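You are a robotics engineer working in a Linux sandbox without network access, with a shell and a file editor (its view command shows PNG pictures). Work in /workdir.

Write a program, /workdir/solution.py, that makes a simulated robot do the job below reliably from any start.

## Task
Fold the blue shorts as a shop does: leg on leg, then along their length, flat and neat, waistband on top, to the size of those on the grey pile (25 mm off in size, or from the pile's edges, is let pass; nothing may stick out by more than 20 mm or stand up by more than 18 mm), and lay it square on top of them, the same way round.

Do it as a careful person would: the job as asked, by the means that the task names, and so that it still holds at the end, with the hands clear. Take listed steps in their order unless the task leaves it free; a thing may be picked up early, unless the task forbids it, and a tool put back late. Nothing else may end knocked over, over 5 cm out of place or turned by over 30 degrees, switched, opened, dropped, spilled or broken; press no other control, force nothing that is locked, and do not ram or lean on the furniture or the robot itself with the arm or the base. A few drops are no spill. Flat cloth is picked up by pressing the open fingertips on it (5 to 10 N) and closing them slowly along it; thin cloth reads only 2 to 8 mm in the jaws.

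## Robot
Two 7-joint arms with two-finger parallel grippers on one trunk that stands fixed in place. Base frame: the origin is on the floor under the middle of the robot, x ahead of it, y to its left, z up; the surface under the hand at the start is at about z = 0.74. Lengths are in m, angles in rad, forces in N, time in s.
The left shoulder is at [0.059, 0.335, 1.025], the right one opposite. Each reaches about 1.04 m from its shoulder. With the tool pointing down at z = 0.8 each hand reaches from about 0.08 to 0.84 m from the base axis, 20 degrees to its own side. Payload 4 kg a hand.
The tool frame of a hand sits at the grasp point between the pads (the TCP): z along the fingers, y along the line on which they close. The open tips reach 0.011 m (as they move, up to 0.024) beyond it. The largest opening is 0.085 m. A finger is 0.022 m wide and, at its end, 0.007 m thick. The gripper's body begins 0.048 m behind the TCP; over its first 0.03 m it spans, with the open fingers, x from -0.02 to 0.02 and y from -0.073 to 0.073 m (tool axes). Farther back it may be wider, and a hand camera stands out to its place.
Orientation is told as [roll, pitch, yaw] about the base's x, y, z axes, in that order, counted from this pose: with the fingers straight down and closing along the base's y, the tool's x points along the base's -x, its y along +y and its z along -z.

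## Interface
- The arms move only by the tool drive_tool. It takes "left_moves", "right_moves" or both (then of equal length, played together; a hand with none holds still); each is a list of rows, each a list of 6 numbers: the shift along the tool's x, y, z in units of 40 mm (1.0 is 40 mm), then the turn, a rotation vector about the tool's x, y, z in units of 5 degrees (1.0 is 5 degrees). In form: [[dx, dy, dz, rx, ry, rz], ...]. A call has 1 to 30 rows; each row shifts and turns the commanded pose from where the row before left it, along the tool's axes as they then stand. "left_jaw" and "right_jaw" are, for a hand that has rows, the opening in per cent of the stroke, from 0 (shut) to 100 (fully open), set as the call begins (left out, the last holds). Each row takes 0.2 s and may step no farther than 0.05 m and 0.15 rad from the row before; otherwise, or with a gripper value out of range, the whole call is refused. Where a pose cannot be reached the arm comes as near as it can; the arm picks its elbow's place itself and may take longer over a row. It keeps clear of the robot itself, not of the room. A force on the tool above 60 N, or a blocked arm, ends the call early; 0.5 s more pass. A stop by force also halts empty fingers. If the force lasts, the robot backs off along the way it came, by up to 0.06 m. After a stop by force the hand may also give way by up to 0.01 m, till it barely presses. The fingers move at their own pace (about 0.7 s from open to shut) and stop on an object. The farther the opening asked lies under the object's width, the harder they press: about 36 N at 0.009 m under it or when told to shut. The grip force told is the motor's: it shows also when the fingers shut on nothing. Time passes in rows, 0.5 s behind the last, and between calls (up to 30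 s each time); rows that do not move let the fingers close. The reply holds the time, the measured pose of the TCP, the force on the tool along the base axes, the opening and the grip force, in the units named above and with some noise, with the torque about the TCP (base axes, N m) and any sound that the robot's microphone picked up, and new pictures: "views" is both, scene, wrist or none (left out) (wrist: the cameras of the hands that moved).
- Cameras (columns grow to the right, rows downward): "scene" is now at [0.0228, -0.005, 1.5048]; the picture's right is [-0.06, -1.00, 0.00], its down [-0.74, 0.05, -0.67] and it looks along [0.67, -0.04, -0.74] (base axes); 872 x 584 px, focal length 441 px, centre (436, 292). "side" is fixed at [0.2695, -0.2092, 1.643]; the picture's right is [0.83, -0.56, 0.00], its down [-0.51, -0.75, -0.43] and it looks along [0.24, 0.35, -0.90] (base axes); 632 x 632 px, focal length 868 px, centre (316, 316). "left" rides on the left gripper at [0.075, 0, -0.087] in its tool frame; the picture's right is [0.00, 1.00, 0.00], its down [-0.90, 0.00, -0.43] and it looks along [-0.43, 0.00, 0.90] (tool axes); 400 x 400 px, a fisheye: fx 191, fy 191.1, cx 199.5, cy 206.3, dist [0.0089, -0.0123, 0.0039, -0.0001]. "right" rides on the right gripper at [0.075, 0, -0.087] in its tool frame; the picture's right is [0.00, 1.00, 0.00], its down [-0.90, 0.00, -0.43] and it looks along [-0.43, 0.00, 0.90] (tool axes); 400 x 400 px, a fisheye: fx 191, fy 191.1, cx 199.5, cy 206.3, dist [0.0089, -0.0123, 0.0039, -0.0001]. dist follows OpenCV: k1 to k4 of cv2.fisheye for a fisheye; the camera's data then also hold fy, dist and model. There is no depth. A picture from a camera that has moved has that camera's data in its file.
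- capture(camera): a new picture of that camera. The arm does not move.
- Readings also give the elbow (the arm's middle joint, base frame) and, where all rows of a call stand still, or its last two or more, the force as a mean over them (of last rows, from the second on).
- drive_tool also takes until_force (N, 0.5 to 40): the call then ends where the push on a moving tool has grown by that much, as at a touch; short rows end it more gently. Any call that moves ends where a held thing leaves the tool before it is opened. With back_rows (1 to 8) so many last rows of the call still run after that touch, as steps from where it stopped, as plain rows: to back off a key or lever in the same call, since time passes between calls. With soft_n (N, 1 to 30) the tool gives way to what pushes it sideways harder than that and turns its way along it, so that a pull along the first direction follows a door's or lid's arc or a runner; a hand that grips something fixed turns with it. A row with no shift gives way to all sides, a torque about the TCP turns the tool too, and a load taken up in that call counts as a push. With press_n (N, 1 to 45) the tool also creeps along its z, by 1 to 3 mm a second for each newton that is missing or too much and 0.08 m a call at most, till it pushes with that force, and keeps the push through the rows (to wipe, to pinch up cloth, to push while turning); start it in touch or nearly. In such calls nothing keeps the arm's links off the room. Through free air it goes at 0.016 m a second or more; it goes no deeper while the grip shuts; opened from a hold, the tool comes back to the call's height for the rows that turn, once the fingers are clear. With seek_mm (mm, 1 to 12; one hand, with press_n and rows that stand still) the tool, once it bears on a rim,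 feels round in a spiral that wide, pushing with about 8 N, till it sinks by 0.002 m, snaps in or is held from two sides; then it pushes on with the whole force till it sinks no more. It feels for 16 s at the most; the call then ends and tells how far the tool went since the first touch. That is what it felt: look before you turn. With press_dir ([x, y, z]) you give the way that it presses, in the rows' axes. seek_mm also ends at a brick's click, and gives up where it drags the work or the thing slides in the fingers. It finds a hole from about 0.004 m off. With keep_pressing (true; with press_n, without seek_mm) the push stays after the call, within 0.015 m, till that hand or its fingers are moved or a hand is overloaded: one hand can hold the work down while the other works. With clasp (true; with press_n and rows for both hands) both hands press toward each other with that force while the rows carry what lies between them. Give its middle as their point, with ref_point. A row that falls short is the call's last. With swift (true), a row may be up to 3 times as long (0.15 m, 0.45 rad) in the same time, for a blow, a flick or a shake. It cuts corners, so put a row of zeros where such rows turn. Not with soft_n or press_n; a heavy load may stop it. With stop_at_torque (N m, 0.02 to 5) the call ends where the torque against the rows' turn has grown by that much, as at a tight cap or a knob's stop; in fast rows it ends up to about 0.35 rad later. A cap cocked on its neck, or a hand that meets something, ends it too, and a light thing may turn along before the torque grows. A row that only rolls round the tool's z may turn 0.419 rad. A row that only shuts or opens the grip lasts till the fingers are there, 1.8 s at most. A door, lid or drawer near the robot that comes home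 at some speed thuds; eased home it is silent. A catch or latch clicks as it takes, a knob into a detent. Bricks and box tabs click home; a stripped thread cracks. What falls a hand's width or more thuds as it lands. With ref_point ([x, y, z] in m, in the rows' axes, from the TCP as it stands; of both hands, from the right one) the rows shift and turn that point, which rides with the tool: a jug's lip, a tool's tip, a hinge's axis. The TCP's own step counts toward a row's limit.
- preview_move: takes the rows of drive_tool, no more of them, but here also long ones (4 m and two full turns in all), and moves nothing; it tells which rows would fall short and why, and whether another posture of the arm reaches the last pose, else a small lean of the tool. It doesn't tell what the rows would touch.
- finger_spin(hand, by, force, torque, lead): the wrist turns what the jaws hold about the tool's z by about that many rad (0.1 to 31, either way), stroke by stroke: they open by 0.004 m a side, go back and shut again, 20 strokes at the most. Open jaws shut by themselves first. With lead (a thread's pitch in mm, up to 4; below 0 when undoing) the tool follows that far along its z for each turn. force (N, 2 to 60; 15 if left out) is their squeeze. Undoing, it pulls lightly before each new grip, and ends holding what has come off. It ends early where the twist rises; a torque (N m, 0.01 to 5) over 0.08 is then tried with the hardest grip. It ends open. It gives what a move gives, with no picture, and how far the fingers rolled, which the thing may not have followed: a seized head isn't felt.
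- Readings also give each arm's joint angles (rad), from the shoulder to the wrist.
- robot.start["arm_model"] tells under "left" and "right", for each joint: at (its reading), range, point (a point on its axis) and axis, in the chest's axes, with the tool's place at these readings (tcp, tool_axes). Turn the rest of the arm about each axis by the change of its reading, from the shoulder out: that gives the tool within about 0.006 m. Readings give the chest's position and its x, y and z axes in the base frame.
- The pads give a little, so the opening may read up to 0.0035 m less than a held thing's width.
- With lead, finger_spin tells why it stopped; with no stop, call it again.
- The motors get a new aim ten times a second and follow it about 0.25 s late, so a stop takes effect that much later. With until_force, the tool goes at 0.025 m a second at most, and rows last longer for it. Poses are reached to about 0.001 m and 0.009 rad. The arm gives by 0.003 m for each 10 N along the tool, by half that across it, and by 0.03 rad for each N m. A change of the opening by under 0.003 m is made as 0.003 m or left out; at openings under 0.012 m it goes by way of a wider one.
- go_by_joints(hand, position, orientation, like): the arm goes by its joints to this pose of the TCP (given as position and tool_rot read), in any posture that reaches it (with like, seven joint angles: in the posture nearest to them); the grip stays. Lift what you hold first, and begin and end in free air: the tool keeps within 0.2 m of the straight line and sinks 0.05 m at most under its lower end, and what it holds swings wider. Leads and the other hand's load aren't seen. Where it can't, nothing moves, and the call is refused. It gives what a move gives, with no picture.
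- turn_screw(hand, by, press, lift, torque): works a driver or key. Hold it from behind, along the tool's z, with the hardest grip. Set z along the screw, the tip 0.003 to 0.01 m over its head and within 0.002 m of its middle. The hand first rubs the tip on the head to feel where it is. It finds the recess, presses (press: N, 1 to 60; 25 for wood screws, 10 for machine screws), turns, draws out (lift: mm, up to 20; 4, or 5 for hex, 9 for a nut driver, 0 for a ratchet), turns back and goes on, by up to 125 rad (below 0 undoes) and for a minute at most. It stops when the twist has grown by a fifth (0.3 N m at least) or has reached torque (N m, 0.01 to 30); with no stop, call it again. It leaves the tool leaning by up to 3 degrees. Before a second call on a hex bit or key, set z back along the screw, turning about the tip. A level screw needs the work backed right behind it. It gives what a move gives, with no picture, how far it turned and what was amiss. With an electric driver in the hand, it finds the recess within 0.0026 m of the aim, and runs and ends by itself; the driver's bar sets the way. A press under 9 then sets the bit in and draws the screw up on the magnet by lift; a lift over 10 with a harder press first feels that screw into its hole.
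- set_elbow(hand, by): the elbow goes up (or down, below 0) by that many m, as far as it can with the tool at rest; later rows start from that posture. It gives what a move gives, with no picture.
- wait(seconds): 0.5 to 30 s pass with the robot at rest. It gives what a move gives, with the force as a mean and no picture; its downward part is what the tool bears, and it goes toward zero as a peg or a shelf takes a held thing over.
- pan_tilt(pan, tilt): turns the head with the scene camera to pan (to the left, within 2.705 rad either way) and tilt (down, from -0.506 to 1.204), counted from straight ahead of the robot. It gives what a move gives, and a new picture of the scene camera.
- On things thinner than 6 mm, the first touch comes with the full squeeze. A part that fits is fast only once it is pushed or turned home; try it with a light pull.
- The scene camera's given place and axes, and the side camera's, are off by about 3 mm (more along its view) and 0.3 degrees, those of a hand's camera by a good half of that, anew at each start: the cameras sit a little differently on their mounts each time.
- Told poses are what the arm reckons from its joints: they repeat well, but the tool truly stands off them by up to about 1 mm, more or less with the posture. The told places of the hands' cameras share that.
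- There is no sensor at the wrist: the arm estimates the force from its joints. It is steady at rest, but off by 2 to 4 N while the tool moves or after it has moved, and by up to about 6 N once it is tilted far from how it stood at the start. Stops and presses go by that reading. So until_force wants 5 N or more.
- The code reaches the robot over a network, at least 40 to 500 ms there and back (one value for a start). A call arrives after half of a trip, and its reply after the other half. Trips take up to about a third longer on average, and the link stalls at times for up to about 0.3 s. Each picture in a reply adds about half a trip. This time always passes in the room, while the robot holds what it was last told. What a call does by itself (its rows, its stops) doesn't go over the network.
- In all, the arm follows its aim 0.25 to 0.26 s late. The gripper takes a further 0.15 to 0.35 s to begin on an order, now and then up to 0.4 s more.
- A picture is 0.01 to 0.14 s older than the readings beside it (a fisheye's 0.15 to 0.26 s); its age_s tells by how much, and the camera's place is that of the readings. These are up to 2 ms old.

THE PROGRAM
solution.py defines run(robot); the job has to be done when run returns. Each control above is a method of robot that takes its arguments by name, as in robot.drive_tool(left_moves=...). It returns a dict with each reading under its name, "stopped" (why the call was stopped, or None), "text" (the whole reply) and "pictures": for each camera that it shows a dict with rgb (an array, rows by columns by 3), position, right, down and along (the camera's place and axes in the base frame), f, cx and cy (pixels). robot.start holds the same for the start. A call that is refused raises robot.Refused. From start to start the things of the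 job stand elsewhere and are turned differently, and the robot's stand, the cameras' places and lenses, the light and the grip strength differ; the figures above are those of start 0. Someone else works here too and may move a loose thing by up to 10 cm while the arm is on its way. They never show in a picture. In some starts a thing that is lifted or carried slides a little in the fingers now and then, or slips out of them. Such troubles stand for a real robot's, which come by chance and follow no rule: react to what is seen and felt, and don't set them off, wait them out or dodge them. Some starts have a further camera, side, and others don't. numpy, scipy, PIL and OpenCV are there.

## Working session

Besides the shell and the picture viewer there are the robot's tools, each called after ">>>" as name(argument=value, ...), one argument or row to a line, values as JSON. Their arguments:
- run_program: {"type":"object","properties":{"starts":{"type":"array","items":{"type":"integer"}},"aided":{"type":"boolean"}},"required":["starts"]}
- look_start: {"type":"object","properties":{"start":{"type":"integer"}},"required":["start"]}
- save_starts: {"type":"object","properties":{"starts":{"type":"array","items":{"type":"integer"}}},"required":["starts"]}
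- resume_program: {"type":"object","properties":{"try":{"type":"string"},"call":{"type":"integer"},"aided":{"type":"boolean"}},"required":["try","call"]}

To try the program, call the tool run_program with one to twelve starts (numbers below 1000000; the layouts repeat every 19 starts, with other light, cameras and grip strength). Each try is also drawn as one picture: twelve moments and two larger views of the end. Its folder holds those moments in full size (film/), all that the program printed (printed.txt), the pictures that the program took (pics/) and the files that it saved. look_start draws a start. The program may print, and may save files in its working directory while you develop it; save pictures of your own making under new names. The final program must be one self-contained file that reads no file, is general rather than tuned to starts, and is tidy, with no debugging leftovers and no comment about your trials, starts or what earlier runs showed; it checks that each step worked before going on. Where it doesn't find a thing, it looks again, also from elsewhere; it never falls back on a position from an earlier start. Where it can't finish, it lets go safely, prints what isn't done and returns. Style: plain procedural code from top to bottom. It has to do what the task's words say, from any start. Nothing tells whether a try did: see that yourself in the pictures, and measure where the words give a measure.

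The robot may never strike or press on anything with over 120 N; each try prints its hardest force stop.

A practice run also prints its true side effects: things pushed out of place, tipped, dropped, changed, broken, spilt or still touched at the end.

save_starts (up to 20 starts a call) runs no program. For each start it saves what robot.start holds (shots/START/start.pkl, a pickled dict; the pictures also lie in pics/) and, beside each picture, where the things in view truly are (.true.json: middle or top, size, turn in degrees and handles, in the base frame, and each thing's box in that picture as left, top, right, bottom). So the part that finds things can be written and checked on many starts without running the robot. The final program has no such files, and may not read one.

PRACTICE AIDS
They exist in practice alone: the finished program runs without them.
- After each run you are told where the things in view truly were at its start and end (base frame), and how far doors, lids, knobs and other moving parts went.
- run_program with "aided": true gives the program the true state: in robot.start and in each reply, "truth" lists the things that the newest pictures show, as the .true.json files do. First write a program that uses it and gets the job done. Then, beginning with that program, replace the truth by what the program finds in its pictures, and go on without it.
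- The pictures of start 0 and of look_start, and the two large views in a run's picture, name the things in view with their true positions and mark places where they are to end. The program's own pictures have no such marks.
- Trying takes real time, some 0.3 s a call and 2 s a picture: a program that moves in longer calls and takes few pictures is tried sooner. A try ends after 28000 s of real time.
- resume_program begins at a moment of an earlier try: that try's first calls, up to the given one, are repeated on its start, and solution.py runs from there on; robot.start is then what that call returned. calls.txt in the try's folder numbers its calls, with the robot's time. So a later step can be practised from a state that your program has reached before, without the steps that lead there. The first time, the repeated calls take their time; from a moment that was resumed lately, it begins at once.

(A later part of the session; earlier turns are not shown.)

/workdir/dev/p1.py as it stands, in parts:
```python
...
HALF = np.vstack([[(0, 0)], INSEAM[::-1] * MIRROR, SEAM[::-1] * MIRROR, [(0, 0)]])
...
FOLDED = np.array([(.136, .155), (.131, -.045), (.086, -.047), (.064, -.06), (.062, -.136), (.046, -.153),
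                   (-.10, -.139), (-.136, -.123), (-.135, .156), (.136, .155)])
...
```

```bash
cd /workdir; cat dev/p3.py
```

```text
# ---------------------------------------------------------------- spreading the shorts out

def survey(robot):
    """Find the table and the pile."""
    for h in HANDS:
        AIM[h] = measured(h, -SIDE[h] * (STATE[h + '_joint angles'][6] + 0.6))
        set_posture(robot, h)
    aside, ahead = turn_head(robot, -0.6), turn_head(robot, 0.)
    ROOM.update(find_table(ahead, GRID[look(robot)].mean(0)))
    sightings = [find_pile(aside), find_pile(ahead)]
    for pan, tilt in ((-0.3, 0.7), (-1., 0.9), (0.5, 0.85)):
        if max(clear for _, clear in sightings) < 0.04:
            sightings.append(find_pile(turn_head(robot, pan, tilt)))
            turn_head(robot, 0.)
    ROOM['pile'], clear = max(sightings, key=lambda s: s[1])
    if clear < 0.025:
        raise Lost('the grey pile was not found')


def make_room(robot):
    """Share out the room between the pile and the table's left edge. A pile that is in the way is slid aside for the time being."""
    def left_edge(pile):
        return turned(placed(FOLDED, pile), -ROOM['turn'])[:, 1].max()

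    if left_edge(ROOM.get('home', ROOM['pile'])) < -0.12:
        put_pile_back(robot)
    elif left_edge(ROOM['pile']) > -0.12:
        pile = locate_pile(robot)
        u, v = turned(pile[:2], -ROOM['turn'])
        slide_pile(robot, np.array([*on_table(u + (v + 0.33) * np.tan((pile[2] - ROOM['turn']) / 2), -0.33), ROOM['turn']]))
    ROOM['edge'] = left_edge(ROOM['pile'])
    ROOM['waist'] = max(ROOM['near'] + 0.02, 0.385)
    ROOM['middle'] = min(max(ROOM['edge'] + 0.36, 0.09 + 0.8 * (ROOM['waist'] - 0.385)), max(ROOM['left'] - 0.32, (ROOM['edge'] + ROOM['left']) / 2))
    ROOM['lane'] = max(ROOM['near'] + 0.18, 0.48)
    say('SETUP', V, ROOM)
    if np.linalg.norm(on_table(ROOM['waist'] + 0.45, ROOM['middle'] - 0.3) - SHOULDER['left'][:2]) > 1.08:
        raise Hopeless('both hands do not reach enough of the table')


def draw_out(robot, mask):
    """Hang the shorts by one point and draw them out: what trails last is a corner. End with a far-apart pair in the hands."""
    P = GRID[mask]
    U = turned(P, -ROOM['turn'])
    P = P[(U[:, 0] > ROOM['near'] + 0.01) & (U[:, 1] < ROOM['left'] - 0.02)]
    if len(P) < 200:
        raise Lost('the shorts are off the table')
    distance = np.linalg.norm(P - SHOULDER['left'][:2], axis=1)
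    if np.median(distance) > 0.92 and P[:, 1].mean() < -0.1:
        corner = extreme(P, ROOM['turn'] + 2.2)
        pinch_corners(robot, {'right': (corner, outward(P, corner), outward(P, corner))}, 0.045, 0.024)
        move(robot, {'right': [hand_pose('right', tip('right') + [0, 0, 0.3], AIM['right'][5])]})
        raise Lost('the shorts lie too far to the right')
    near = P[distance < max(0.92, distance.min() + 0.02)]
    corner = near[np.argmax(np.linalg.norm(near - P.mean(0) + 0.03 * heading(ROOM['turn'] + np.pi + 2.4 * COUNT['draws']), axis=1))]
    if COUNT['draws'] % 3 == 2:
        corner = extreme(near, ROOM['turn'])
    COUNT['draws'] += 1
    out = outward(P, corner)
    trail = ROOM['turn'] - np.pi / 2
    end = on_table(ROOM['lane'], min(max(ROOM['edge'] + 0.06, -0.3) + 0.7, ROOM['left'] - 0.06))
    for i in range(4):
        pinch_corners(robot, {'left': (corner, out, out + np.pi / 2)}, 0.045, 0.018 if i else 0.024)
        hang_and_lay(robot, {'left': end}, trail, 0.72, 0.7, {'left': angle(end - SHOULDER['left'][:2]) - 0.3}, 0.2)
        P = GRID[shorts_mask(head_view(robot))]
        corner = extreme(P, trail)
        out = outward(P, corner)
        length = np.linalg.norm(corner - tip('left')[:2])
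        say('tip', corner, length)
        if length > (0.55, 0.48, 0.45, 0)[i]:
            break
        move(robot, {'left': [hand_pose('left', [*(end + 0.17 * heading(trail)), TABLE_Z + 0.06], AIM['left'][5])]}, speed=0.4)
        let_go(robot, ['left'])
    pinch_corners(robot, {'right': (corner, out, out + np.pi / 2)}, 0.045, 0.018)


def far_tip_and_end(mask):
    """The shorts lie as a triangle: its far tip and the end farther from it are the two hems."""
    P = GRID[mask]
    far = extreme(P, ROOM['turn'])
    return [far, max((extreme(P, ROOM['turn'] + a) for a in (2., -2.)), key=lambda p: np.linalg.norm(far - p))]


def waist_corners(mask, pose):
    return {side: corner_near(mask, placed(SEAM[0] * [1, side], pose), pose[2] + side * 0.75 * np.pi) for side in (1, -1)}


def take_tips(robot, mask, tips):
    P = GRID[mask]
    tips = sorted(tips, key=lambda p: -turned(p, -ROOM['turn'])[1])
    pinch_corners(robot, {h: (p, outward(P, p), outward(P, p)) for h, p in zip(HANDS, tips)}, 0.045, 0.017)


def lay_wide(robot, shake=False):
    """Stretch what the hands hold and lay it out toward the robot."""
    d = tip('left') - tip('right')
    span = min(np.linalg.norm(d), 0.53)
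    turn = wrap(ROOM['turn'] + np.pi / 2 - angle(d))
    ends = {h: on_table(max(ROOM['near'] + 0.03, 0.37), ROOM['middle'] + SIDE[h] * span / 2) for h in HANDS}
    hang_and_lay(robot, ends, ROOM['turn'], 0.5, 0.55, {h: AIM[h][5] + turn for h in HANDS}, 0.025, widest=0.565, shake=shake)
    let_go(robot, HANDS)


def lay_flat(robot, mask, pose):
    """The waistband lies on the far side: take it by its ends and lay the shorts flat, with it toward the robot."""
    corners = waist_corners(mask, pose)
    out = {h: pose[2] - SIDE[h] * 0.75 * np.pi for h in HANDS}
    pinch_corners(robot, {h: (corners[-SIDE[h]], out[h], out[h]) for h in HANDS}, 0.04, 0.006)
    yaws = {h: AIM[h][5] + wrap(ROOM['turn'] + np.pi - pose[2]) - SIDE[h] * np.pi / 2 for h in HANDS}
    span = min(0.31, np.linalg.norm(tip('left') - tip('right')) - 0.02)
    ends = {h: on_table(ROOM['waist'] + 0.024, ROOM['middle'] + SIDE[h] * span / 2) for h in HANDS}
    hang_and_lay(robot, ends, ROOM['turn'], 0.52, 0.57, yaws, 0.02, widest=0.32, swing=True)
    let_go(robot, HANDS, brush={h: ROOM['turn'] + SIDE[h] * 2.1 for h in HANDS})


def leg_is_flat(mask, pose, side, slack):
    """Whether this leg lies at full width, with no corner tucked under. The left one is picked up by its corner, and must be the neater."""
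    P = local(GRID[mask], pose) * [1, side]
    P = P[P[:, 1] > 0]
    if not len(P):
        return False
    outer, inner = extreme(P, 0.85), extreme(P, -0.7)
    say('leg', side, outer, inner, filled(P, outer), filled(P, inner))
    return (filled(P, outer) < 0.425 - 0.02 * side + 1.5 * slack and filled(P, inner) < 0.44 + 1.5 * slack
            and outer[1] - inner[1] > 0.215 - 0.7 * slack and min(outer[0], inner[0]) > 0.43 + 0.005 * side - slack)


def lies_flat(mask, pose, slack):
    return area(mask) > 0.2 and all([leg_is_flat(mask, pose, side, slack) for side in (1, -1)])


def spread(robot):
    """Work the shorts from a heap to lying flat. Each time they have to be laid again, a little more is let pass."""
    last, failures = None, 0
    while STATE['t'] < TIME_LIMIT and failures < 12:
        mask = look(robot)
        pose, contrast = max((fit(mask, HIPS, ROOM['turn'] + a, 35, 0.02) for a in (0, np.pi)), key=lambda f: f[1].mean())
        facing = np.cos(pose[2] - ROOM['turn'])
        hips = failures < 2 and contrast.mean() > max(0.6, 1.2 - 4 * area(mask))
        slack = np.clip(0.006 * (COUNT['lays'] - 1), 0, 0.035)
        tucked = max(filled(GRID[mask], p) for p in waist_corners(mask, pose).values()) > 0.43 + 2 * slack
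        say('STATE', int(last == 'drawn'), COUNT['lays'], area(mask), pose, contrast.mean(), max(filled(GRID[mask], p) for p in waist_corners(mask, pose).values()))
        if facing > 0.96 and contrast.mean() > 0.955 and not tucked and lies_flat(mask, pose, slack):
            return
        try:
            if hips and facing < 0 and not tucked:
                last = 'waistband'
                lay_flat(robot, mask, pose)
                COUNT['lays'] += 1
            elif hips and last != 'shaken':
                last = 'shaken' if tucked and facing < 0 else 'hems'
                take_tips(robot, mask, [extreme(GRID[mask], pose[2] + a) for a in (0.85, -0.85)])
                lay_wide(robot, shake=last == 'shaken')
                COUNT['lays'] += last == 'shaken'
            elif last in ('drawn', 'hems') and area(mask) > 0.118:
                last = 'triangle'
                take_tips(robot, mask, far_tip_and_end(mask))
                lay_wide(robot)
            else:
                last = 'drawn'
                draw_out(robot, mask)
                lay_wide(robot)
            failures = 0
        except (Lost, robot.Refused) as why:
            say('LOST', str(why))
            last, failures = None, failures + 1
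            put_down(robot)
    raise Hopeless('the shorts would not lie flat')


# ---------------------------------------------------------------- folding

def fold_legs(robot):
    """Lay the left leg on the right: the left hand carries the hem's corner, the right hand the waistband's.
    Only the very corners are pinched, and the seam between them is kept taut all the way, or it would flop over."""
    mask = look(robot)
    pose, _ = fit(mask, HIPS, ROOM['turn'], 20, 0.02)
    if not lies_flat(mask, pose, 0.04):
        raise Spoiled('the shorts do not lie flat')
    out, corner = {'left': 0.9, 'right': 0.75 * np.pi}, {'left': SEAM[-1], 'right': SEAM[0]}
    at = {(h, s): corner_near(mask, placed(corner[h] * [1, s], pose), pose[2] + s * out[h]) for h in HANDS for s in (1, -1)}
    pinch_corners(robot, {h: (at[h, 1], pose[2] + out[h], pose[2] + out[h]) for h in HANDS}, 0.026, 0.005)
    start, yaw = {h: tip(h) for h in HANDS}, {h: AIM[h][5] for h in HANDS}
    waist = local(at['right', -1], pose) + [0.005, 0.008]
    seam = np.linalg.norm(start['left'] - start['right']) - 0.002
    lean = AIM['right'][3:5].copy()

    def bow(h, s):
        radius = (ends[h] - start[h][:2]) / 2
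        z = start[h][2] + (floor(ends[h]) + low[h] - start[h][2]) * s ** 0.3 + 0.75 * np.linalg.norm(radius) * np.sin(np.pi * s)
        return np.array([*(start[h][:2] + radius * (1 - np.cos(np.pi * s))), z])

    def arc(h, s):
        p, spin = bow('right', s), yaw[h] - 2 * (yaw[h] - pose[2]) * s
        if h == 'left':
            return p + unit(bow(h, s) - p) * (seam + 0.006 * np.sin(np.pi * s)), spin
        return p, spin, lean * (1 - s) + 0.6 * s * heading(pose[2] + np.pi / 2)

    # Near the end of its reach the left hand lies nearly level, and has to stay higher.
    for hem in np.arange(min(local(at['left', -1], pose)[1], -0.3), -0.2, 0.005):
        ends = {'right': placed(waist, pose), 'left': placed([waist[0] + np.sqrt(seam ** 2 - (hem - waist[1]) ** 2), hem], pose)}
        low = {'right': 0.018, 'left': np.interp(np.linalg.norm(ends['left'] - SHOULDER['left'][:2]), [0.975, 1.01], [0.018, 0.048])}
        if all(hand_pose('left', *arc('left', s)) is not None for s in (0.85, 0.93, 1)):
            break
    say('hem', hem, low['left'], hand_pose('left', *arc('left', 1)))
    move(robot, path(HANDS, arc, np.linspace(0.06, 1, 14)), speed=[0.15] + [0.24] * 11 + [0.15, 0.1])
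    let_go(robot, HANDS, 0.022)


def fold_length(robot):
    """Lay the waistband over the legs, square to the first fold, as far as makes the pile's length."""
    mask = look(robot)
    pose, contrast = fit(mask, HALF, ROOM['turn'], 20, 0.02)
    P = local(GRID[mask], pose)
    say('HALF', pose, contrast.mean(), area(mask), bounds(P))
    leg_is_flat(mask, pose, -1, 0)
    if contrast.mean() < 0.7 or not 0.095 < area(mask) < 0.13:
        raise Spoiled('the legs do not lie on each other')
    xs = np.arange(0.03, 0.24, 0.02)
    slope, offset = np.polyfit(xs, [P[abs(P[:, 0] - x) < 0.01][:, 1].max() for x in xs], 1)
    width = (offset + slope * P[:, 0] - P[:, 1]).max()
    say('width', width, slope)
    if (area(mask) < 0.1075 or width < 0.28) and STATE['t'] < LAST_RESTART:
        raise Spoiled('the side seam has flopped over')
    # Aiming the waistband a little to the left makes up for the width that the first fold has taken.
    pose[2] += slope + 0.016 + np.clip(2.5 * (0.307 - width), -0.016, 0.025)
    P = local(GRID[mask], pose)
    right, left = bounds(P[P[:, 0] < 0.04])[:, 1]
    lanes = {'left': left - 0.018, 'right': min(left - 0.144, right + 0.035)}
    tilt = {h: SIDE[h] * 0.55 for h in HANDS}
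    at = grip_edge(robot, pose, 0., lanes, tilt, 0.005, 0.065)
    start = {h: local(tip(h)[:2], pose)[0] for h in HANDS}
    spine = np.mean(list(at.values())) + 0.263

    def carried(h, x, z, y=0.):
        return edge_pose(h, [*placed([x, lanes[h] + y], pose), TABLE_Z + z], pose[2], -0.3, tilt[h])

    # Where the far end is out of reach, a higher lift first draws the legs nearer.
    drawn = 0.
    while drawn < 0.15 and any(carried(h, 2 * spine - start[h] + 0.02 - drawn, 0.022) is None for h in HANDS):
        drawn += 0.01
    say('drawn', drawn, pose[2])
    ways = {}
    for h in HANDS:
        radius = spine - start[h]
        angles = np.linspace(np.arccos(min(1 - (drawn + 0.09) / radius, 0.6)), np.pi, 10)
        ways[h] = [carried(h, start[h] + 0.03, 0.06 + 1.6 * drawn, -min(drawn, 0.06))]
        ways[h] += [carried(h, spine - drawn - radius * np.cos(a), 0.022 + 0.62 * radius * np.sin(a)) for a in angles]
    move(robot, ways, speed=[0.15] + [0.2] * 9 + [0.1])
    let_go(robot, HANDS, 0.035, brush={h: pose[2] for h in HANDS})


# ---------------------------------------------------------------- onto the pile

def laying(h, pile, lane, first, last, s):
    """A hand on its way down, from x = first to x = last in the pile's frame, with the shorts hanging by their fold."""
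    z = PILE_Z + 0.012 + (HANG - 0.012) * (1 - s) ** 1.35
    q = edge_pose(h, [*placed([first + (last - first) * s, lane], pile), z], pile[2], 0.9 * s, FOLD_TILT[h])
    # A hand that cannot lean so far stays higher, or its upper finger would drag the shorts along as it leaves.
    return None if q is None else shifted(q, 0.027 * max(0., np.sin(0.85 * s) - abs(frame(q)[2, 1])))


def can_lay(pile, first, lanes):
    return all(laying(h, pile, lanes[h], first, -0.1, s) is not None for h in HANDS for s in (0, 0.5, 1))


def bring_pile_near(robot):
    """Where the left hand cannot get beyond the pile, slide the pile nearer for the time being."""
    lanes = {'left': 0.112, 'right': -0.09}
    for _ in range(3):
        pile = locate_pile(robot)
        if can_lay(pile, 0.18, lanes):
            return
        goals = [np.array([*placed(0.3 * (heading(a) - [1, 0]), pile), pile[2] + a]) for a in np.arange(0, 0.9, 0.03)]
        goal = next((g for short, g in zip(goals, goals[3:]) if can_lay(short, 0.19, lanes)), None)
        if goal is None:
            break
        push_pile(robot, goal)
    raise Lost('the pile is out of reach')


def lay_on_pile(robot):
    """Lift the folded shorts by their fold, and lay them on the pile as they hang from it."""
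    mask = look(robot)
    if not 0.05 < area(mask) < 0.1:
        raise Spoiled('the shorts are not folded')
    mask = shorts_mask(hand_views(robot, {'left': GRID[mask].mean(0)})['left'], TABLE_Z + 0.012)
    pose, contrast = fit(mask, FOLDED, ROOM['turn'], 25)
    low, high = bounds(local(GRID[mask], pose))
    pose[:2] = placed((low + high) / 2, pose)
    P, spine = local(GRID[mask], pose), (low[0] - high[0]) / 2
    say('FOLDED', pose, contrast.mean(), area(mask), high - low)
    if contrast.mean() < 0.65 or abs(high - low - SIZE).max() > (0.022 if STATE['t'] < LAST_RESTART else 0.03):
        raise Spoiled('the shorts are not folded neatly')
    bring_pile_near(robot)
    pile = ROOM['pile']
    right, left = bounds(P[P[:, 0] < spine + 0.035])[:, 1]
    lanes = {'left': left - 0.04, 'right': right + 0.038}
    first = next((x for x in (0.19, 0.18, 0.17) if can_lay(pile, x, lanes)), 0.16)
    say('GOAL', pile, first)
    at = grip_edge(robot, pose, spine, lanes, FOLD_TILT, 0.012, 0.06)
    start = {h: tip(h)[:2] for h in HANDS}
    last = {h: spine + local(start[h], pose)[0] - at[h] - 0.005 for h in HANDS}

    def rising(h, s):
        p = [*(start[h] + 0.1 * s ** 1.5 * heading(pose[2])), TABLE_Z + (PILE_Z + HANG - TABLE_Z) * s]
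        return edge_pose(h, p, pose[2], 0.45 * (1 - s), FOLD_TILT[h])

    def carrying(h, s):
        a, b = start[h] + 0.1 * heading(pose[2]), placed([first, lanes[h]], pile)
        return edge_pose(h, [*(a + (b - a) * s), PILE_Z + HANG], pose[2] + wrap(pile[2] - pose[2]) * s, 0., FOLD_TILT[h])

    steps = np.linspace(0.1, 1, 10)
    move(robot, {h: [rising(h, s) for s in steps] for h in HANDS}, speed=[0.1] + [0.2] * 9)
    move(robot, {h: [carrying(h, s) for s in steps] for h in HANDS}, speed=[0.15] + [0.24] * 8 + [0.12], hold=2)
    move(robot, {h: [laying(h, pile, lanes[h], first, last[h], s) for s in steps] for h in HANDS}, speed=[0.18] * 9 + [0.1])
    let_go(robot, HANDS, 0.03, brush={h: pile[2] + np.pi for h in HANDS})


def inspect(robot):
    """Check the size, the place and the outline of the shorts on the pile."""
    mask, pose, contrast = top_view(robot)
    if area(mask) < 0.055:
        raise Spoiled('the shorts do not cover the pile')
    low, high = bounds(local(GRID[mask], ROOM['pile']))
    off = np.array([low + SIZE / 2, high - SIZE / 2])
    say('RESULT', local(pose[:2], ROOM['pile']), pose[2] - ROOM['pile'][2], contrast, area(mask), off)
    if contrast < 0.8 or abs(pose[2] - ROOM['pile'][2]) > 0.11 or abs(off).max() > 0.021 or abs(high - low - SIZE).max() > 0.023:
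        raise Spoiled('the shorts do not lie square on the pile')


def attempt(step, robot):
    """Run a step; gives what went wrong in it, or None."""
    try:
        step(robot)
    except (Lost, robot.Refused) as why:
        say('LOST', step.__name__, repr(why))
        return why


def run(robot):
    note(robot.start)
    steps = [survey, make_room, spread, fold_legs, fold_length, lay_on_pile, inspect, put_pile_back, park]
    done = failures = restarts = 0
    while done < len(steps):
        why = attempt(steps[done], robot)
        if why is None:
            done, failures = done + 1, 0
            continue
        attempt(put_down, robot)
        failures += 1
        if failures < 4 and not isinstance(why, (Spoiled, Hopeless)):
            continue
        if isinstance(why, Hopeless) or not 2 < done < 7 or restarts > 7 or STATE['t'] > LAST_RESTART:
            attempt(put_pile_back, robot)
            attempt(park, robot)
            print(f"Not done, from the step '{steps[done].__name__}' on: {why}.")
            say('END')
            return
        done, failures, restarts = 1, 0, restarts + 1
    print('The shorts lie folded on the pile.')
```

```bash
cd /workdir; cat dev/t_sw.py dev/t_sw2.py dev/t_sw3.py dev/chain.py dev/lim.py dev/x7.py dev/x8.py dev/dry0.py dev/t_dry.py dev/ed.py dev/fake.py dev/t_ops.py; ls runs | tail -30
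```

```text
import re,sys,glob,ast,numpy as np
rows=[]
for d in sorted(sum([glob.glob('/workdir/runs/%s_start*'%r) for r in sys.argv[1:]],[])):
    try: L=open(d+'/log.txt').read().split('\n')
    except: continue
    T=lambda l: float(l.split('|')[1])
    D=[l for l in L if '  drive ' in l]
    # latency: shortest extra of plain moves
    ex=[]
    for a,b in zip(D[:-1],D[1:]):
        if int(b[1:].split('|')[0])==int(a[1:].split('|')[0])+1 and re.search(r'drive \d+   \(',b): ex.append(T(b)-T(a)-0.2*int(b.split('drive')[1].split()[0]))
    lat=np.percentile(ex,25) if ex else 0
    k=0
    for i,l in enumerate(L):
        if 'HANG 1.26' in l:
            trav=float(l.split()[-1]); prev=l; sw=None; legs=[]; st=None
            for m in L[i+1:i+60]:
                if '  drive' in m and sw is None:
                    n=int(m.split('drive')[1].split()[0])
                    if n>10 and 'swift' in m: sw=(n,T(m)-T(prev)-lat,m,prev)
                    else: prev=m
                if 'STATE' in m:
                    if st: break
                    st=m
                if '] leg' in m and len(legs)<2: legs.append([float(x) for x in re.findall(r'-?\d+\.?\d*',m.split('leg')[1])][1:])
                if 'pinch' in m and st: break
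            if not sw or not st: continue
            k+=1
            a=float(st.split('STATE')[1].split()[2])
            end=re.findall(r"\('[lr]', (\[[^\]]*\])",sw[2]); e=[ast.literal_eval(x) for x in end]
            ok=len(legs)==2 and all(g[4]<0.425-0.02*s and g[5]<.44 and g[1]-g[3]>.215 and min(g[0],g[2])>.43+.005*s for g,s in zip(legs,(1,-1)))
            ml=min([min(g[0],g[2]) for g in legs]) if legs else 0
            rows.append((d[14:].replace('start',''),int(d.split('start')[1])%19,k,trav,sw[0],sw[1],e[0][0],(e[0][1]+e[1][1])/2,a,ok,ml,legs))
for r in rows: print('%-8s L%-2d #%d trav %.3f rows %d dur %.1f x %.2f mid %.2f area %.3f %s minlen %.3f'%(r[:9]+('OK ' if r[9] else '-- ',r[10])), ' '.join('%.2f/%.2f/w%.3f'%(g[4],g[5],g[1]-g[3]) for g in r[11]))
from ik import *
from chain import *
import sys
def design(mid, xe, A, R, B, p, S, level, H=0.52):
    half = 0.16; ends = {h: np.array([xe, mid + m.SIDE[h] * half]) for h in m.HANDS}; travel = 0.57
    while any(np.linalg.norm([*(ends[h] + [travel, 0]), .74 + H] - m.SHOULDER[h]) > R for h in m.HANDS): travel -= 0.005
    backs = np.r_[0, A * np.array([1, 2, 3, 2, 1, 0]) / 3, level]
    X = np.r_[backs, travel * np.array(S)]; Z = np.r_[backs * 0 + H, 0.02 + (H - 0.02) * (1 - np.array(S)) ** 1.35]
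    dq = []
    for h in m.HANDS:
        far = m.hand_pose(h, [*(ends[h] + [travel, 0]), .74 + H], -m.SIDE[h] * 1.57)[3:5]
        k = np.r_[1 - backs / B, (1 - np.array(S) ** p) * (1 - 0.0)]
        yaw = -m.SIDE[h] * (1.57 + 0.785 * np.r_[backs * 0, S])
        Q = [m.hand_pose(h, [*(ends[h] + [travel - x, 0]), .74 + z], y, far * kk) for x, z, y, kk in zip(X, Z, yaw, k)]
        dev = [np.linalg.norm(q[3:5] - far * kk) for q, kk in zip(Q, k)]
        J = joints(h, Q); d = abs(np.diff(J, axis=0)); dq.append(d.max(1))
        print('  ', h, 'far %.2f dev %.2f' % (np.linalg.norm(far), max(dev)), ' '.join('%.2f(%d)' % (r.max(), r.argmax() + 1) for r in d))
    print('   travel %.3f' % travel)
    return np.max(dq, 0), -X, Z
if __name__ == '__main__':
    S = [0.18, 0.3, 0.42, 0.54, 0.65, 0.75, 0.83, 0.9, 0.96, 1]
    for mid, xe in ((0.09, .41), (0.12, 0.52)):
        for A, R, B, p in ((0.18, 0.99, 0.75, 1.), (0.18, 0.99, 0.65, 1.), (0.18, 0.99, 0.55, 1.), (0.18, 1.0, 0.65, 1.), (0.18, 0.99, 0.65, 0.8), (0.18, 0.99, 0.65, 1.3)):
            print(mid, xe, A, R, B, p); design(mid, xe, A, R, B, p, S, [0.05])
from chain import *
from multiprocessing import Pool
def traj(A, level, S, H, travel, k):
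    backs = np.r_[0, A * np.array([1, 2, 3, 2, 1, 0]) / 3, level]; S = np.array(S)
    X = np.r_[backs, travel * S]; Z = np.r_[backs * 0 + H, 0.02 + (H - 0.02) * (1 - S) ** 1.35]
    return 0.2 * k * np.arange(len(X)), -X, Z
S1 = [0.06, 0.18, 0.3, 0.42, 0.54, 0.65, 0.75, 0.83, 0.9, 0.96, 1]
S2 = [0.18, 0.3, 0.42, 0.54, 0.65, 0.75, 0.83, 0.9, 0.96, 1]
S3 = [0.12, 0.24, 0.36, 0.48, 0.59, 0.69, 0.78, 0.86, 0.92, 0.97, 1]
D = {'A': (0.15, [], S1), 'B': (0.15, [0.03], S2), 'C': (0.18, [0.05], S2), 'D': (0.15, [], S3), 'E': (0.12, [], S1)}
def f(c):
    n, drag, k = c
    return ('%s dr%.1f k%.2f' % c, simulate(*traj(*D[n], 0.52, 0.55, k), drag=drag))
if __name__ == '__main__':
    draw(Pool(2).map(f, [(n, d, k) for n in D for d, k in ((0.1, 1.), (0.5, 1.), (0.5, 1.25), (1.2, 1.))]))
import numpy as np, cv2
def simulate(T, X, Z, drag=1.0, L=0.475, N=19, mu=0.6, lag=0.06, dt=0.002, tail=0.6):
    l = L / N
    p = np.stack([np.full(N + 1, X[0]), Z[0] - l * np.arange(N + 1)], 1); v = np.zeros_like(p)
    hand = p[0].copy(); out = []; touch = None
    for k in range(int((T[-1] + tail) / dt)):
        t = k * dt
        hand += (np.array([np.interp(t, T, X), np.interp(t, T, Z)]) - hand) * dt / lag
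        tg = np.gradient(p, axis=0); tg /= np.linalg.norm(tg, axis=1, keepdims=True) + 1e-9
        n = tg[:, ::-1] * [1, -1]; vn = (v * n).sum(1, keepdims=True)
        a = -drag * (0.6 * vn + 2.0 * vn * abs(vn)) * n + [0, -9.81]
        b = np.zeros_like(p); c = p[:-2] - 2 * p[1:-1] + p[2:]; b[:-2] -= c; b[1:-1] += 2 * c; b[2:] -= c
        a += 150 * b
        old = p.copy(); v += a * dt; p = p + v * dt
        for it in range(12):
            p[0] = hand
            for par in (0, 1):
                i = np.arange(par, N, 2); d = p[i + 1] - p[i]; r = np.linalg.norm(d, axis=1, keepdims=True); e = d * (1 - l / r)
                w = np.where(i == 0, 0, .5)[:, None]
                p[i] += w * e; p[i + 1] -= (1 - w) * e
            pen = np.maximum(0, -p[:, 1]); p[:, 1] += pen
            dx = p[:, 0] - old[:, 0]; p[:, 0] -= np.clip(dx, -mu * pen, mu * pen)
        v = (p - old) / dt
        if touch is None and p[:, 1].min() < 1e-3:
            d = p[-1] - p[-4]; touch = (t, np.degrees(np.arctan2(d[0], -d[1])), p[-1, 0], v[-1, 0])
        if k % 50 == 0: out.append(p.copy())
    return touch, out
def old(tau, vs, travel=0.57, H=0.52):
    s = np.linspace(0, 1, 11); x = -travel * s; z = 0.02 + (H - 0.02) * (1 - s) ** 1.35
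    d = np.hypot(np.diff(x), np.diff(z)); sp = np.minimum([vs] * 5 + [0.4, .3, .24, .24, .15], vs)
    return np.r_[0, tau, 2 * tau + np.r_[0, np.cumsum(d / sp)]], np.r_[0, -0.22, x], np.r_[H, H, z]
def draw(cases, name='v.png'):
    ims = []
    for label, (touch, out) in cases:
        im = np.full((260, 480, 3), 255, np.uint8)
        for i, p in enumerate(out):
            q = np.stack([290 + p[:, 0] * 420, 250 - p[:, 1] * 420], 1).astype(np.int32); f = i / len(out)
            cv2.polylines(im, [q], False, (int(255 * (1 - f)), 80, int(255 * f)), 1, cv2.LINE_AA)
        cv2.putText(im, label + ' t%.2f a%.0f x%.2f v%.2f' % touch, (3, 14), 0, 0.42, (0, 0, 0), 1); ims.append(im)
    while len(ims) % 4: ims.append(ims[0] * 0)
    cv2.imwrite(name, np.vstack([np.hstack(ims[i:i + 4]) for i in range(0, len(ims), 4)]))
if __name__ == '__main__':
    from multiprocessing import Pool
    C = [(tau, vs, drag) for drag in (0.1, 0.5, 1.5) for tau, vs in ((0.57, 0.55), (0.75, 0.42), (0.9, 0.35), (1.1, 0.3))]
    def f(c): return ('tau%.2f vs%.2f dr%.1f' % c, simulate(*old(c[0], c[1]), drag=c[2]))
    draw([f(c) for c in C])
# ---- practice only
TIME_LIMIT = 400
V['hangview'] = {'views': 'scene'}
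def side_views(robot):
    pile = ROOM['pile']
    park(robot)
    Q = [hand_pose('left', [*placed([x, y], pile), z], pile[2], 1.45 * heading(pile[2] - np.pi / 2)) for x, y, z in ((-0.075, 0.36, 0.95), (-0.075, 0.3, 0.835), (-0.16, 0.3, 0.835))]
    say('SIDE', *Q)
    move(robot, {'left': Q[:2]}, speed=0.4, hold=1, views='wrist', left_jaw=100)
    move(robot, {'left': Q[2:]}, hold=1, views='wrist')
    move(robot, {'left': [shifted(Q[2], 0.15)]})
    park(robot)
_inspect = inspect
def inspect(robot):
    try: _inspect(robot)
    finally: attempt(side_views, robot)
# ---- practice only
TIME_LIMIT, LAST_RESTART = 480, 330
V.pop('hangview', None)
_wide = lay_wide
def lay_wide(robot, shake=False):
    first = not V.get('wide'); V['wide'] = 1
    shake = shake or (first and (start_number() in (100, 103, 105, 108) or start_number() < 19))
    if shake: say('SHAKE')
    _wide(robot, shake)
# ---- practice only: row timing
import json
def run(robot):
    note(robot.start)
    for h in HANDS:
        AIM[h] = measured(h, -SIDE[h] * (STATE[h + '_joint angles'][6] + 0.6))
        set_posture(robot, h)
    out = []
    def pose(h, x, z, mid=0.14, lean=(0., 0.)):
        return hand_pose(h, [x, mid + SIDE[h] * 0.16, z], -SIDE[h] * 1.57, lean)
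    def test(h, A, B, n=12):
        move(robot, {h: [A]}, speed=0.4); qa = STATE[h + '_joint angles']
        move(robot, {h: [B]}, speed=0.24); qb = STATE[h + '_joint angles']
        t0 = STATE['t']
        try: drive(robot, {h: [A, B] * (n // 2)}, swift=True)
        except robot.Refused as e: say('refused', str(e)); return
        dt = STATE['t'] - t0
        out.append(dict(h=h, A=list(A), B=list(B), qa=qa, qb=qb, dt=dt, n=n))
        say('TEST', h, A, B, np.subtract(qb, qa), (dt - 0.65) / n)
    for h in HANDS:
        for x0, x1 in ((0.95, 0.9), (0.93, 0.86), (0.9, 0.82), (0.86, 0.77), (0.8, 0.7), (0.72, 0.6), (0.62, 0.48)):
            test(h, pose(h, x0, 1.26), pose(h, x1, 1.26))
        for x0, x1 in ((0.93, 0.88), (0.9, 0.83), (0.85, 0.76), (0.8, 0.68)):
            l = pose(h, 0.93, 1.26)[3:5]
            test(h, pose(h, x0, 1.26, lean=l), pose(h, x1, 1.26, lean=l))
        for d in (0.15, 0.25, 0.35, 0.44):
            A = pose(h, 0.7, 1.1); test(h, A, A + [0, 0, 0, 0, 0, d])
        move(robot, {h: [resting(h)]}, speed=0.4)
    json.dump(out, open('timing.json', 'w'))

# ---- dry run: the arms go through the motions above the cloth, with made-up masks
def polymask(P):
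    im = np.zeros(GX.shape, np.uint8)
    cv2.fillPoly(im, [np.round(np.stack([(GY[0, 0] - P[:, 1]) / CELL, (GX[0, 0] - P[:, 0]) / CELL], -1)).astype(np.int32)], 1)
    return im > 0
FLAT = np.vstack([SEAM, INSEAM, INSEAM[-2::-1] * MIRROR, SEAM[::-1] * MIRROR, SEAM[:1]])
DRY = {'mask': None}
_mask, _drive, _hang, _letgo, _legs, _length, _pile, _note = shorts_mask, drive, hang_and_lay, let_go, fold_legs, fold_length, lay_on_pile, note
shorts_mask = lambda c, z=0.746: _mask(robot_start['pictures']['scene'], 0.76) if DRY['mask'] is None else DRY['mask']
tension = lambda: 0
def note(r):
    _note(r)
    for h in HANDS: STATE[h + '_gripper_width'] = 0.008
    return r
def drive(robot, poses, **options):
    options.pop('press_n', None)
    if options.get('views') in ('both', 'scene') : options.pop('views')
    lift = lambda q: np.array([q[0], q[1], max(q[2], FLOOR), *q[3:]])
    for h in poses:
        if np.linalg.norm(lift(AIM[h]) - AIM[h]) > 0: AIM[h] = lift(AIM[h])
    r = _drive(robot, {h: [lift(q) for q in qs] for h, qs in poses.items()}, **options)
    if STATE['short']: say('SHORT', *[(h, np.round(qs[-1], 3).tolist()) for h, qs in poses.items()])
    for h, qs in poses.items():
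        if not STATE['short'] and not r['stopped']: AIM[h] = qs[-1].copy()
    return r
def hang_and_lay(robot, ends, trail, length, *a, **k):
    _hang(robot, ends, trail, length, *a, **k)
    mid = np.mean([tip(h)[:2] for h in ends], 0)
    if len(ends) == 1:
        q = mid + heading(trail) * 0.58; e = np.array([.05, 0])
        DRY['mask'] = polymask(np.array([mid, (mid + q) / 2 + e, q, (mid + q) / 2 - e]))
    else:
        wide = 'swing' not in k
        DRY['pose'] = np.array([*(mid + on_table(0.41 if wide else -0.024, 0)), ROOM['turn'] + np.pi * wide])
        DRY['mask'] = polymask(placed(FLAT, DRY['pose']))
def fold_legs(robot):
    _legs(robot); DRY['mask'] = polymask(placed(HALF, DRY['pose']))
def fold_length(robot):
    _length(robot); DRY['mask'] = polymask(placed(FOLDED, np.array([*placed([0.42, -0.155], DRY['pose']), DRY['pose'][2]])))
_push = push_pile
def push_pile(robot, goal):
    on = DRY.get('on'); _push(robot, goal); DRY['pile'] = goal
    if on: DRY['mask'] = polymask(placed(FOLDED, goal))
def lay_on_pile(robot):
    _pile(robot); DRY['on'] = 1; DRY['mask'] = polymask(placed(FOLDED, ROOM['pile']))
_run = run
def run(robot):
    global robot_start
    robot_start = robot.start
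    _run(robot)
FLOOR = 0.
import sys, os; sys.path.insert(0, '/workdir/dev')
from fake import *
from multiprocessing import Pool
piles = {0:(.49,-.463,-97),1:(.601,-.548,-71),2:(.115,-.87,-135),3:(.586,-.747,-105),4:(.409,-.483,-91),5:(.597,-.554,-82),6:(.504,-.535,-70),7:(.455,-.498,-98),8:(.564,-.405,-100),9:(.588,-.185,-79),10:(.711,-.601,-96),11:(.648,-.611,-98),12:(.638,-.619,-107),13:(.643,-.095,-84),14:(.689,-.47,-66),15:(.646,-.5,-66),16:(.646,-.542,-101),17:(.475,-.107,-112),18:(.618,-.442,-90)}
def one(s):
    m = loadsol()
    d = '/tmp/fake/x_start%d' % s; os.makedirs(d, exist_ok=True); os.chdir(d)
    if os.path.exists('log.txt'): os.remove('log.txt')
    x, y, a = piles[s]
    rb = Fake(s, dict(name='folded grey shorts', centre=[x, y, .764], yaw=a))
    m.find_pile = lambda c: (m.DRY.get('pile', np.array([x + .01, y, np.radians(a + 90)])), .2)
    try: m.run(rb)
    except Exception as e:
        import traceback; return '%d CRASH %s' % (s, traceback.format_exc()[-700:])
    L = open('log.txt').read().split('\n')
    return '%d t=%.0f calls %d\n' % (s, rb.t, m.STATE['n']) + '\n'.join('    ' + l[:170] for l in L if any(k in l for k in ('NO ', 'drawn', 'hem', 'LOST', 'END', 'GOAL', 'CLOSE', 'PUSH', 'BACK')))
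if __name__ == '__main__':
    for r in Pool(2).map(one, [int(a) for a in sys.argv[1:]] or range(19)): print(r)
def sub(f, a, b):
    f = '/workdir/dev/' + f
    s = open(f).read(); assert s.count(a) == 1, (f, a, s.count(a)); open(f, 'w').write(s.replace(a, b))
def between(f, a, b, new):
    f = '/workdir/dev/' + f
    s = open(f).read(); assert s.count(a) == 1, (a, s.count(a)); i = s.index(a); j = s.index(b, i)
    open(f, 'w').write(s[:i] + new + s[j:])
"""Kinematic stand-in for the robot, to catch Python errors and unreachable poses offline."""
import sys, os, pickle, importlib.util, json
import numpy as np, cv2
from scipy.spatial.transform import Rotation as Rot
def loadsol():
    spec = importlib.util.spec_from_file_location('solution', '/workdir/solution.py'); m = importlib.util.module_from_spec(spec); spec.loader.exec_module(m); return m
class Fake:
    class Refused(Exception): pass
    def __init__(s, start, pile):
        s.start = pickle.load(open('/workdir/shots/%d/start.pkl' % start, 'rb'))
        s.p = {h: np.array(s.start[h + '_position']) for h in ('left', 'right')}
        s.R = {h: Rot.from_euler('xyz', s.start[h + '_tool_rot']).as_matrix() @ np.diag([-1., 1, -1]) for h in s.p}
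        s.w = {h: 0.085 for h in s.p}; s.t = 0; s.pile = pile
    def reply(s):
        r = dict(t=s.t, stopped=None, text='', pictures=dict(s.start['pictures']), truth=[s.pile])
        for h in s.p:
            r[h + '_position'] = s.p[h].tolist(); r[h + '_tool_rot'] = Rot.from_matrix(s.R[h] @ np.diag([-1., 1, -1])).as_euler('xyz').tolist()
            r[h + '_force'] = [0, 0, 0]; r[h + '_gripper_width'] = s.w[h]; r[h + '_joint angles'] = [-1.25, 0.62, -1.3, 1.4, 0.6, 1.6, 0.]
        return r
    def drive_tool(s, swift=False, **kw):
        n = set(); track = {h: [(s.p[h], s.R[h])] for h in s.p}
        for h in s.p:
            rows = kw.get(h + '_moves')
            if rows is None:
                assert h + '_jaw' not in kw; continue
            n.add(len(rows)); assert 1 <= len(rows) <= 30
            for r in rows:
                d, a = np.array(r[:3]) * 0.04, np.radians(5) * np.array(r[3:])
                k = 3 if swift else 1
                assert np.linalg.norm(d) <= 0.05 * k and np.linalg.norm(a) <= 0.15 * k, (d, a, swift)
                s.p[h] = s.p[h] + s.R[h] @ d; s.R[h] = s.R[h] @ Rot.from_rotvec(a).as_matrix(); track[h].append((s.p[h], s.R[h]))
            if h + '_jaw' in kw: s.w[h] = max(0.004, kw[h + '_jaw'] * 0.00085)
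        assert len(n) == 1
        from clear import clearance
        at = lambda h, i: track[h][min(i, len(track[h]) - 1)]
        c = min(clearance({h: at(h, i)[0] for h in s.p}, {h: at(h, i)[1] for h in s.p}) for i in range(max(n) + 1))
        if c[0] < 0.135: open('log.txt', 'a').write('   CLOSE %.3f %s %s\n' % (c[0], {h[0]: np.round(s.p[h], 2).tolist() for h in s.p}, c[1:]))
        s.t += 0.2 * n.pop() + 0.8
        return s.reply()
    def go_by_joints(s, hand, position, orientation, like):
        s.p[hand] = np.array(position); s.R[hand] = Rot.from_euler('xyz', orientation).as_matrix() @ np.diag([-1., 1, -1]); s.t += 2
        return s.reply()
    def wait(s, seconds): s.t += seconds; return s.reply()
    def pan_tilt(s, pan, tilt): s.t += 1; return s.reply()
    def capture(s, camera): s.t += 0.3; return s.reply()
def polymask(m, P):
    im = np.zeros(m.GX.shape, np.uint8)
    cv2.fillPoly(im, [np.round(np.stack([(m.GY[0, 0] - P[:, 1]) / m.RES, (m.GX[0, 0] - P[:, 0]) / m.RES], -1)).astype(np.int32)], 1)
    return im > 0
import re,sys,glob,ast,numpy as np
for d in sorted(sum([glob.glob('/workdir/runs/%s_start*'%r) for r in sys.argv[1:]],[])):
    out=[]; tips=[]
    for l in open(d+'/log.txt'):
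        m=re.search(r'\] tip \[.*\] ([\d.]+)',l)
        if m: tips.append(m.group(1)[1:4])
        if 'LOST' in l: tips.append('L')
        m=re.search(r'\|\s*([\d.]+)\|.*STATE (\d) (\d+) ([\d.]+) (\[.*\]) ([\d.]+) ([\d.]+)',l)
        if m:
            p=ast.literal_eval(m.group(5)); a=float(m.group(4)); c=float(m.group(6))
            k='F' if a>.19 and np.cos(p[2])>0 and c>.8 else 'A' if c>.6 and c+4*a>1.2 and np.cos(p[2])<0 else 'h' if c>.6 and c+4*a>1.2 else '.'
            out.append('%s %s%d/%d'%('d('+' '.join(tips)+')' if tips else '-',k,a*1000,c*100)); tips=[]; t=m.group(1)
        for tag in ('HALF','FOLDED','RESULT','END'):
            if '] '+tag in l: out.append(tag[0:3]+'@'+l.split('|')[1].strip().split('.')[0])
    print(d[14:].replace('start',''),' '.join(out))
032_start86
032_start87
032_start89
032_start91
032_start93
033_start100
033_start101
033_start103
033_start104
033_start105
033_start106
033_start107
033_start108
033_start110
033_start112
033_start96
033_start99
034_start117
034_start123
034_start124
034_start125
034_start127
034_start128
034_start131
034_start133
034_start142
034_start143
034_start146
034_start150
035_start146
```

```bash
cd /workdir; python3 - <<'E'
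import glob,re,ast,numpy as np
for d in sorted(glob.glob('runs/0[23]*_start*')):
    try: L=open(d+'/log.txt').read().split('\n')
    except: continue
    for i,l in enumerate(L):
        if '] drawn' in l:
            dr=l.split('drawn')[1].split()[0]
            half=[x for x in L[:i] if '] HALF' in x]
            drv=[x for x in L[i:i+12] if '  drive' in x]
            ends=[]
            for x in drv:
                if 'jaw' in x: ends=re.findall(r"\('[lr]', (\[[^\]]*\])",x); break
            fo=[x for x in L[i:i+60] if '] FOLDED' in x]
            print(d[5:].replace('start',''),'L%d'%(int(d.split('start')[1])%19),'dr',dr,'HALF',half[-1].split('HALF')[1][:24] if half else '',[np.round(ast.literal_eval(e),2)[:5].tolist() for e in ends], fo[0].split('FOLDED')[1] if fo else '')
E
```

```text
022_16 L16 dr 0.0 HALF  [0.413, 0.079, 0.029] 0 []  [0.813, -0.049, -0.003] 0.786 0.072 [0.29, 0.298]
023_16 L16 dr 0.0 HALF  [0.401, 0.085, -0.017]  [] 
024_23 L4 dr 0.0 HALF  [0.393, 0.069, -0.031]  []  [0.814, -0.087, -0.077] 0.825 0.07 [0.278, 0.298] [0.415, -0.481, -0.007]
024_27 L8 dr 0.0 HALF  [0.398, 0.131, -0.039]  []  [0.796, -0.043, -0.101] 0.889 0.068 [0.268, 0.297] [0.571, -0.401, -0.199]
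024_28 L9 dr 0.0 HALF  [0.402, 0.331, 0.032] 0 []  [0.83, 0.2, 0.013] 0.814 0.072 [0.276, 0.316] [0.591, -0.182, 0.167]
024_30 L11 dr 0.0 HALF  [0.404, 0.079, -0.018]  []  [0.81, -0.084, -0.024] 0.831 0.069 [0.271, 0.3] [0.651, -0.607, -0.162]
024_35 L16 dr 0.0 HALF  [0.397, 0.081, 0.05] 0. []  [0.816, -0.058, -0.038] 0.907 0.069 [0.272, 0.293] [0.652, -0.54, -0.198]
027_39 L1 dr 0.0 HALF  [0.419, 0.079, -0.001]  []  [0.834, -0.071, -0.019] 0.833 0.068 [0.267, 0.303]
027_43 L5 dr 0.0 HALF  [0.407, 0.054, 0.03] 0. []  [0.831, -0.085, 0.053] 0.742 0.066 [0.276, 0.294]
027_49 L11 dr 0.0 HALF  [0.416, 0.084, 0.026] 0 []  [0.844, -0.051, 0.038] 0.789 0.07 [0.277, 0.315]
027_52 L14 dr 0.0 HALF  [0.436, 0.134, 0.004] 0 []  [0.851, -0.032, -0.088] 0.858 0.072 [0.283, 0.301]
027_53 L15 dr 0.0 HALF  [0.401, 0.07, -0.022] 0 []  [0.822, -0.078, -0.105] 0.81 0.067 [0.263, 0.305]
030_114 L0 dr 0.0 HALF  [0.425, 0.069, 0.036] 0 []  [0.83, -0.061, -0.012] 0.898 0.069 [0.269, 0.301]
030_60 L3 dr 0.0 HALF  [0.406, 0.003, -0.013]  []  [0.827, -0.144, -0.024] 0.875 0.072 [0.273, 0.311]
030_63 L6 dr 0.0 HALF  [0.4, 0.034, 0.1] 0.972 []  [0.842, -0.066, 0.012] 0.863 0.072 [0.28, 0.312]
030_64 L7 dr 0.0 HALF  [0.387, 0.06, 0.051] 0. []  [0.807, -0.065, -0.011] 0.884 0.069 [0.27, 0.297]
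030_66 L9 dr 0.0 HALF  [0.381, 0.314, 0.032] 0 []  [0.819, 0.176, 0.08] 0.826 0.069 [0.274, 0.309]
030_67 L10 dr 0.0 HALF  [0.495, 0.126, -0.108]  []  [0.897, -0.063, -0.083] 0.842 0.075 [0.284, 0.315]
030_69 L12 dr 0.0 HALF  [0.426, 0.057, 0.044] 0 []  [0.849, -0.092, 0.001] 0.724 0.067 [0.278, 0.289]
030_70 L13 dr 0.0 HALF  [0.405, 0.33, 0.041] 0. []  [0.83, 0.179, -0.063] 0.833 0.072 [0.278, 0.308]
030_71 L14 dr 0.0 HALF  [0.441, 0.11, 0.084] 0. []  [0.879, -0.005, 0.055] 0.776 0.071 [0.284, 0.314]
030_73 L16 dr 0.0 HALF  [0.414, 0.072, 0.028] 0 []  [0.836, -0.053, -0.018] 0.793 0.067 [0.264, 0.306]
030_74 L17 dr 0.0 HALF  [0.408, 0.32, -0.03] 0. []  [0.83, 0.175, -0.042] 0.824 0.073 [0.284, 0.306]
030_75 L18 dr 0.0 HALF  [0.41, 0.071, 0.069] 0. []  [0.84, -0.045, 0.074] 0.814 0.071 [0.28, 0.313]
032_77 L1 dr 0.0 HALF  [0.41, 0.09, 0.037] 0.9 [] 
032_77 L1 dr 0.0 HALF  [0.405, 0.106, -0.041]  []  [0.811, -0.069, -0.064] 0.813 0.069 [0.271, 0.302]
032_79 L3 dr 0.0 HALF  [0.4, 0.0, 0.028] 0.914 []  [0.82, -0.135, 0.036] 0.835 0.07 [0.27, 0.312]
032_79 L3 dr 0.0 HALF  [0.393, 0.007, -0.028]  []  [0.808, -0.145, -0.026] 0.85 0.072 [0.271, 0.315]
032_81 L5 dr 0.0 HALF  [0.419, 0.057, 0.068] 0 []  [0.853, -0.057, 0.036] 0.824 0.07 [0.277, 0.31]
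032_81 L5 dr 0.0 HALF  [0.424, 0.063, 0.059] 0 []  [0.858, -0.064, 0.004] 0.795 0.069 [0.272, 0.32]
032_84 L8 dr 0.0 HALF  [0.429, 0.12, 0.048] 0. []  [0.826, -0.014, -0.023] 0.891 0.069 [0.27, 0.307]
032_87 L11 dr 0.0 HALF  [0.418, 0.089, -0.058]  []  [0.827, -0.083, -0.146] 0.914 0.069 [0.266, 0.304]
032_91 L15 dr 0.0 HALF  [0.414, 0.079, 0.037] 0 [] 
033_100 L5 dr 0.0 HALF  [0.406, 0.069, 0.014] 0 []  [0.821, -0.086, -0.019] 0.878 0.07 [0.273, 0.307]
033_101 L6 dr 0.0 HALF  [0.408, 0.072, 0.011] 0 []  [0.835, -0.07, 0.006] 0.78 0.068 [0.275, 0.304]
033_103 L8 dr 0.0 HALF  [0.406, 0.149, 0.042] 0 []  [0.824, 0.017, 0.04] 0.805 0.07 [0.275, 0.308]
033_104 L9 dr 0.0 HALF  [0.415, 0.312, -0.05] 0 []  [0.801, 0.146, -0.101] 0.897 0.072 [0.275, 0.306]
033_105 L10 dr 0.02 HALF  [0.522, 0.117, 0.033] 0 []  [0.935, -0.016, -0.061] 0.781 0.069 [0.271, 0.308]
033_107 L12 dr 0.0 HALF  [0.413, 0.065, 0.012] 0 []  [0.842, -0.083, -0.003] 0.817 0.07 [0.276, 0.306]
033_108 L13 dr 0.01 HALF  [0.385, 0.326, 0.044] 0 []  [0.833, 0.183, 0.049] 0.797 0.07 [0.272, 0.311]
033_110 L15 dr 0.0 HALF  [0.399, 0.084, 0.029] 0 []  [0.818, -0.051, 0.003] 0.89 0.071 [0.276, 0.306]
033_112 L17 dr 0.0 HALF  [0.373, 0.301, -0.016]  []  [0.791, 0.159, 0.013] 0.817 0.072 [0.27, 0.321]
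033_96 L1 dr 0.0 HALF  [0.409, 0.084, 0.004] 0 []  [0.827, -0.056, -0.022] 0.834 0.069 [0.273, 0.303]
033_99 L4 dr 0.0 HALF  [0.41, 0.08, -0.024] 0. []  [0.828, -0.078, -0.042] 0.824 0.071 [0.276, 0.311]
034_117 L3 dr 0.0 HALF  [0.405, 0.012, -0.019]  []  [0.819, -0.152, -0.081] 0.841 0.07 [0.272, 0.31]
034_123 L9 dr 0.0 HALF  [0.41, 0.178, 0.031] 0. []  [0.833, 0.033, 0.013] 0.701 0.068 [0.287, 0.291]
034_124 L10 dr 0.0 HALF  [0.504, 0.125, -0.116]  []  [0.957, -0.075, -0.308] 0.706 0.073 [0.3, 0.312]
034_125 L11 dr 0.0 HALF  [0.416, 0.09, 0.005] 0. []  [0.822, -0.058, 0.006] 0.843 0.07 [0.269, 0.311]
034_127 L13 dr 0.0 HALF  [0.406, 0.174, 0.005] 0 []  [0.814, 0.033, -0.041] 0.885 0.069 [0.269, 0.305]
034_128 L14 dr 0.0 HALF  [0.441, 0.136, -0.055]  []  [0.863, -0.035, -0.058] 0.865 0.071 [0.273, 0.308]
034_131 L17 dr 0.0 HALF  [0.398, 0.187, 0.048] 0 []  [0.818, 0.054, 0.054] 0.795 0.07 [0.282, 0.304]
034_133 L0 dr 0.0 HALF  [0.398, 0.082, 0.02] 0. []  [0.81, -0.076, -0.063] 0.862 0.067 [0.268, 0.29]
034_150 L17 dr 0.0 HALF  [0.399, 0.185, 0.008] 0 []  [0.826, 0.038, 0.003] 0.761 0.071 [0.284, 0.316]
```

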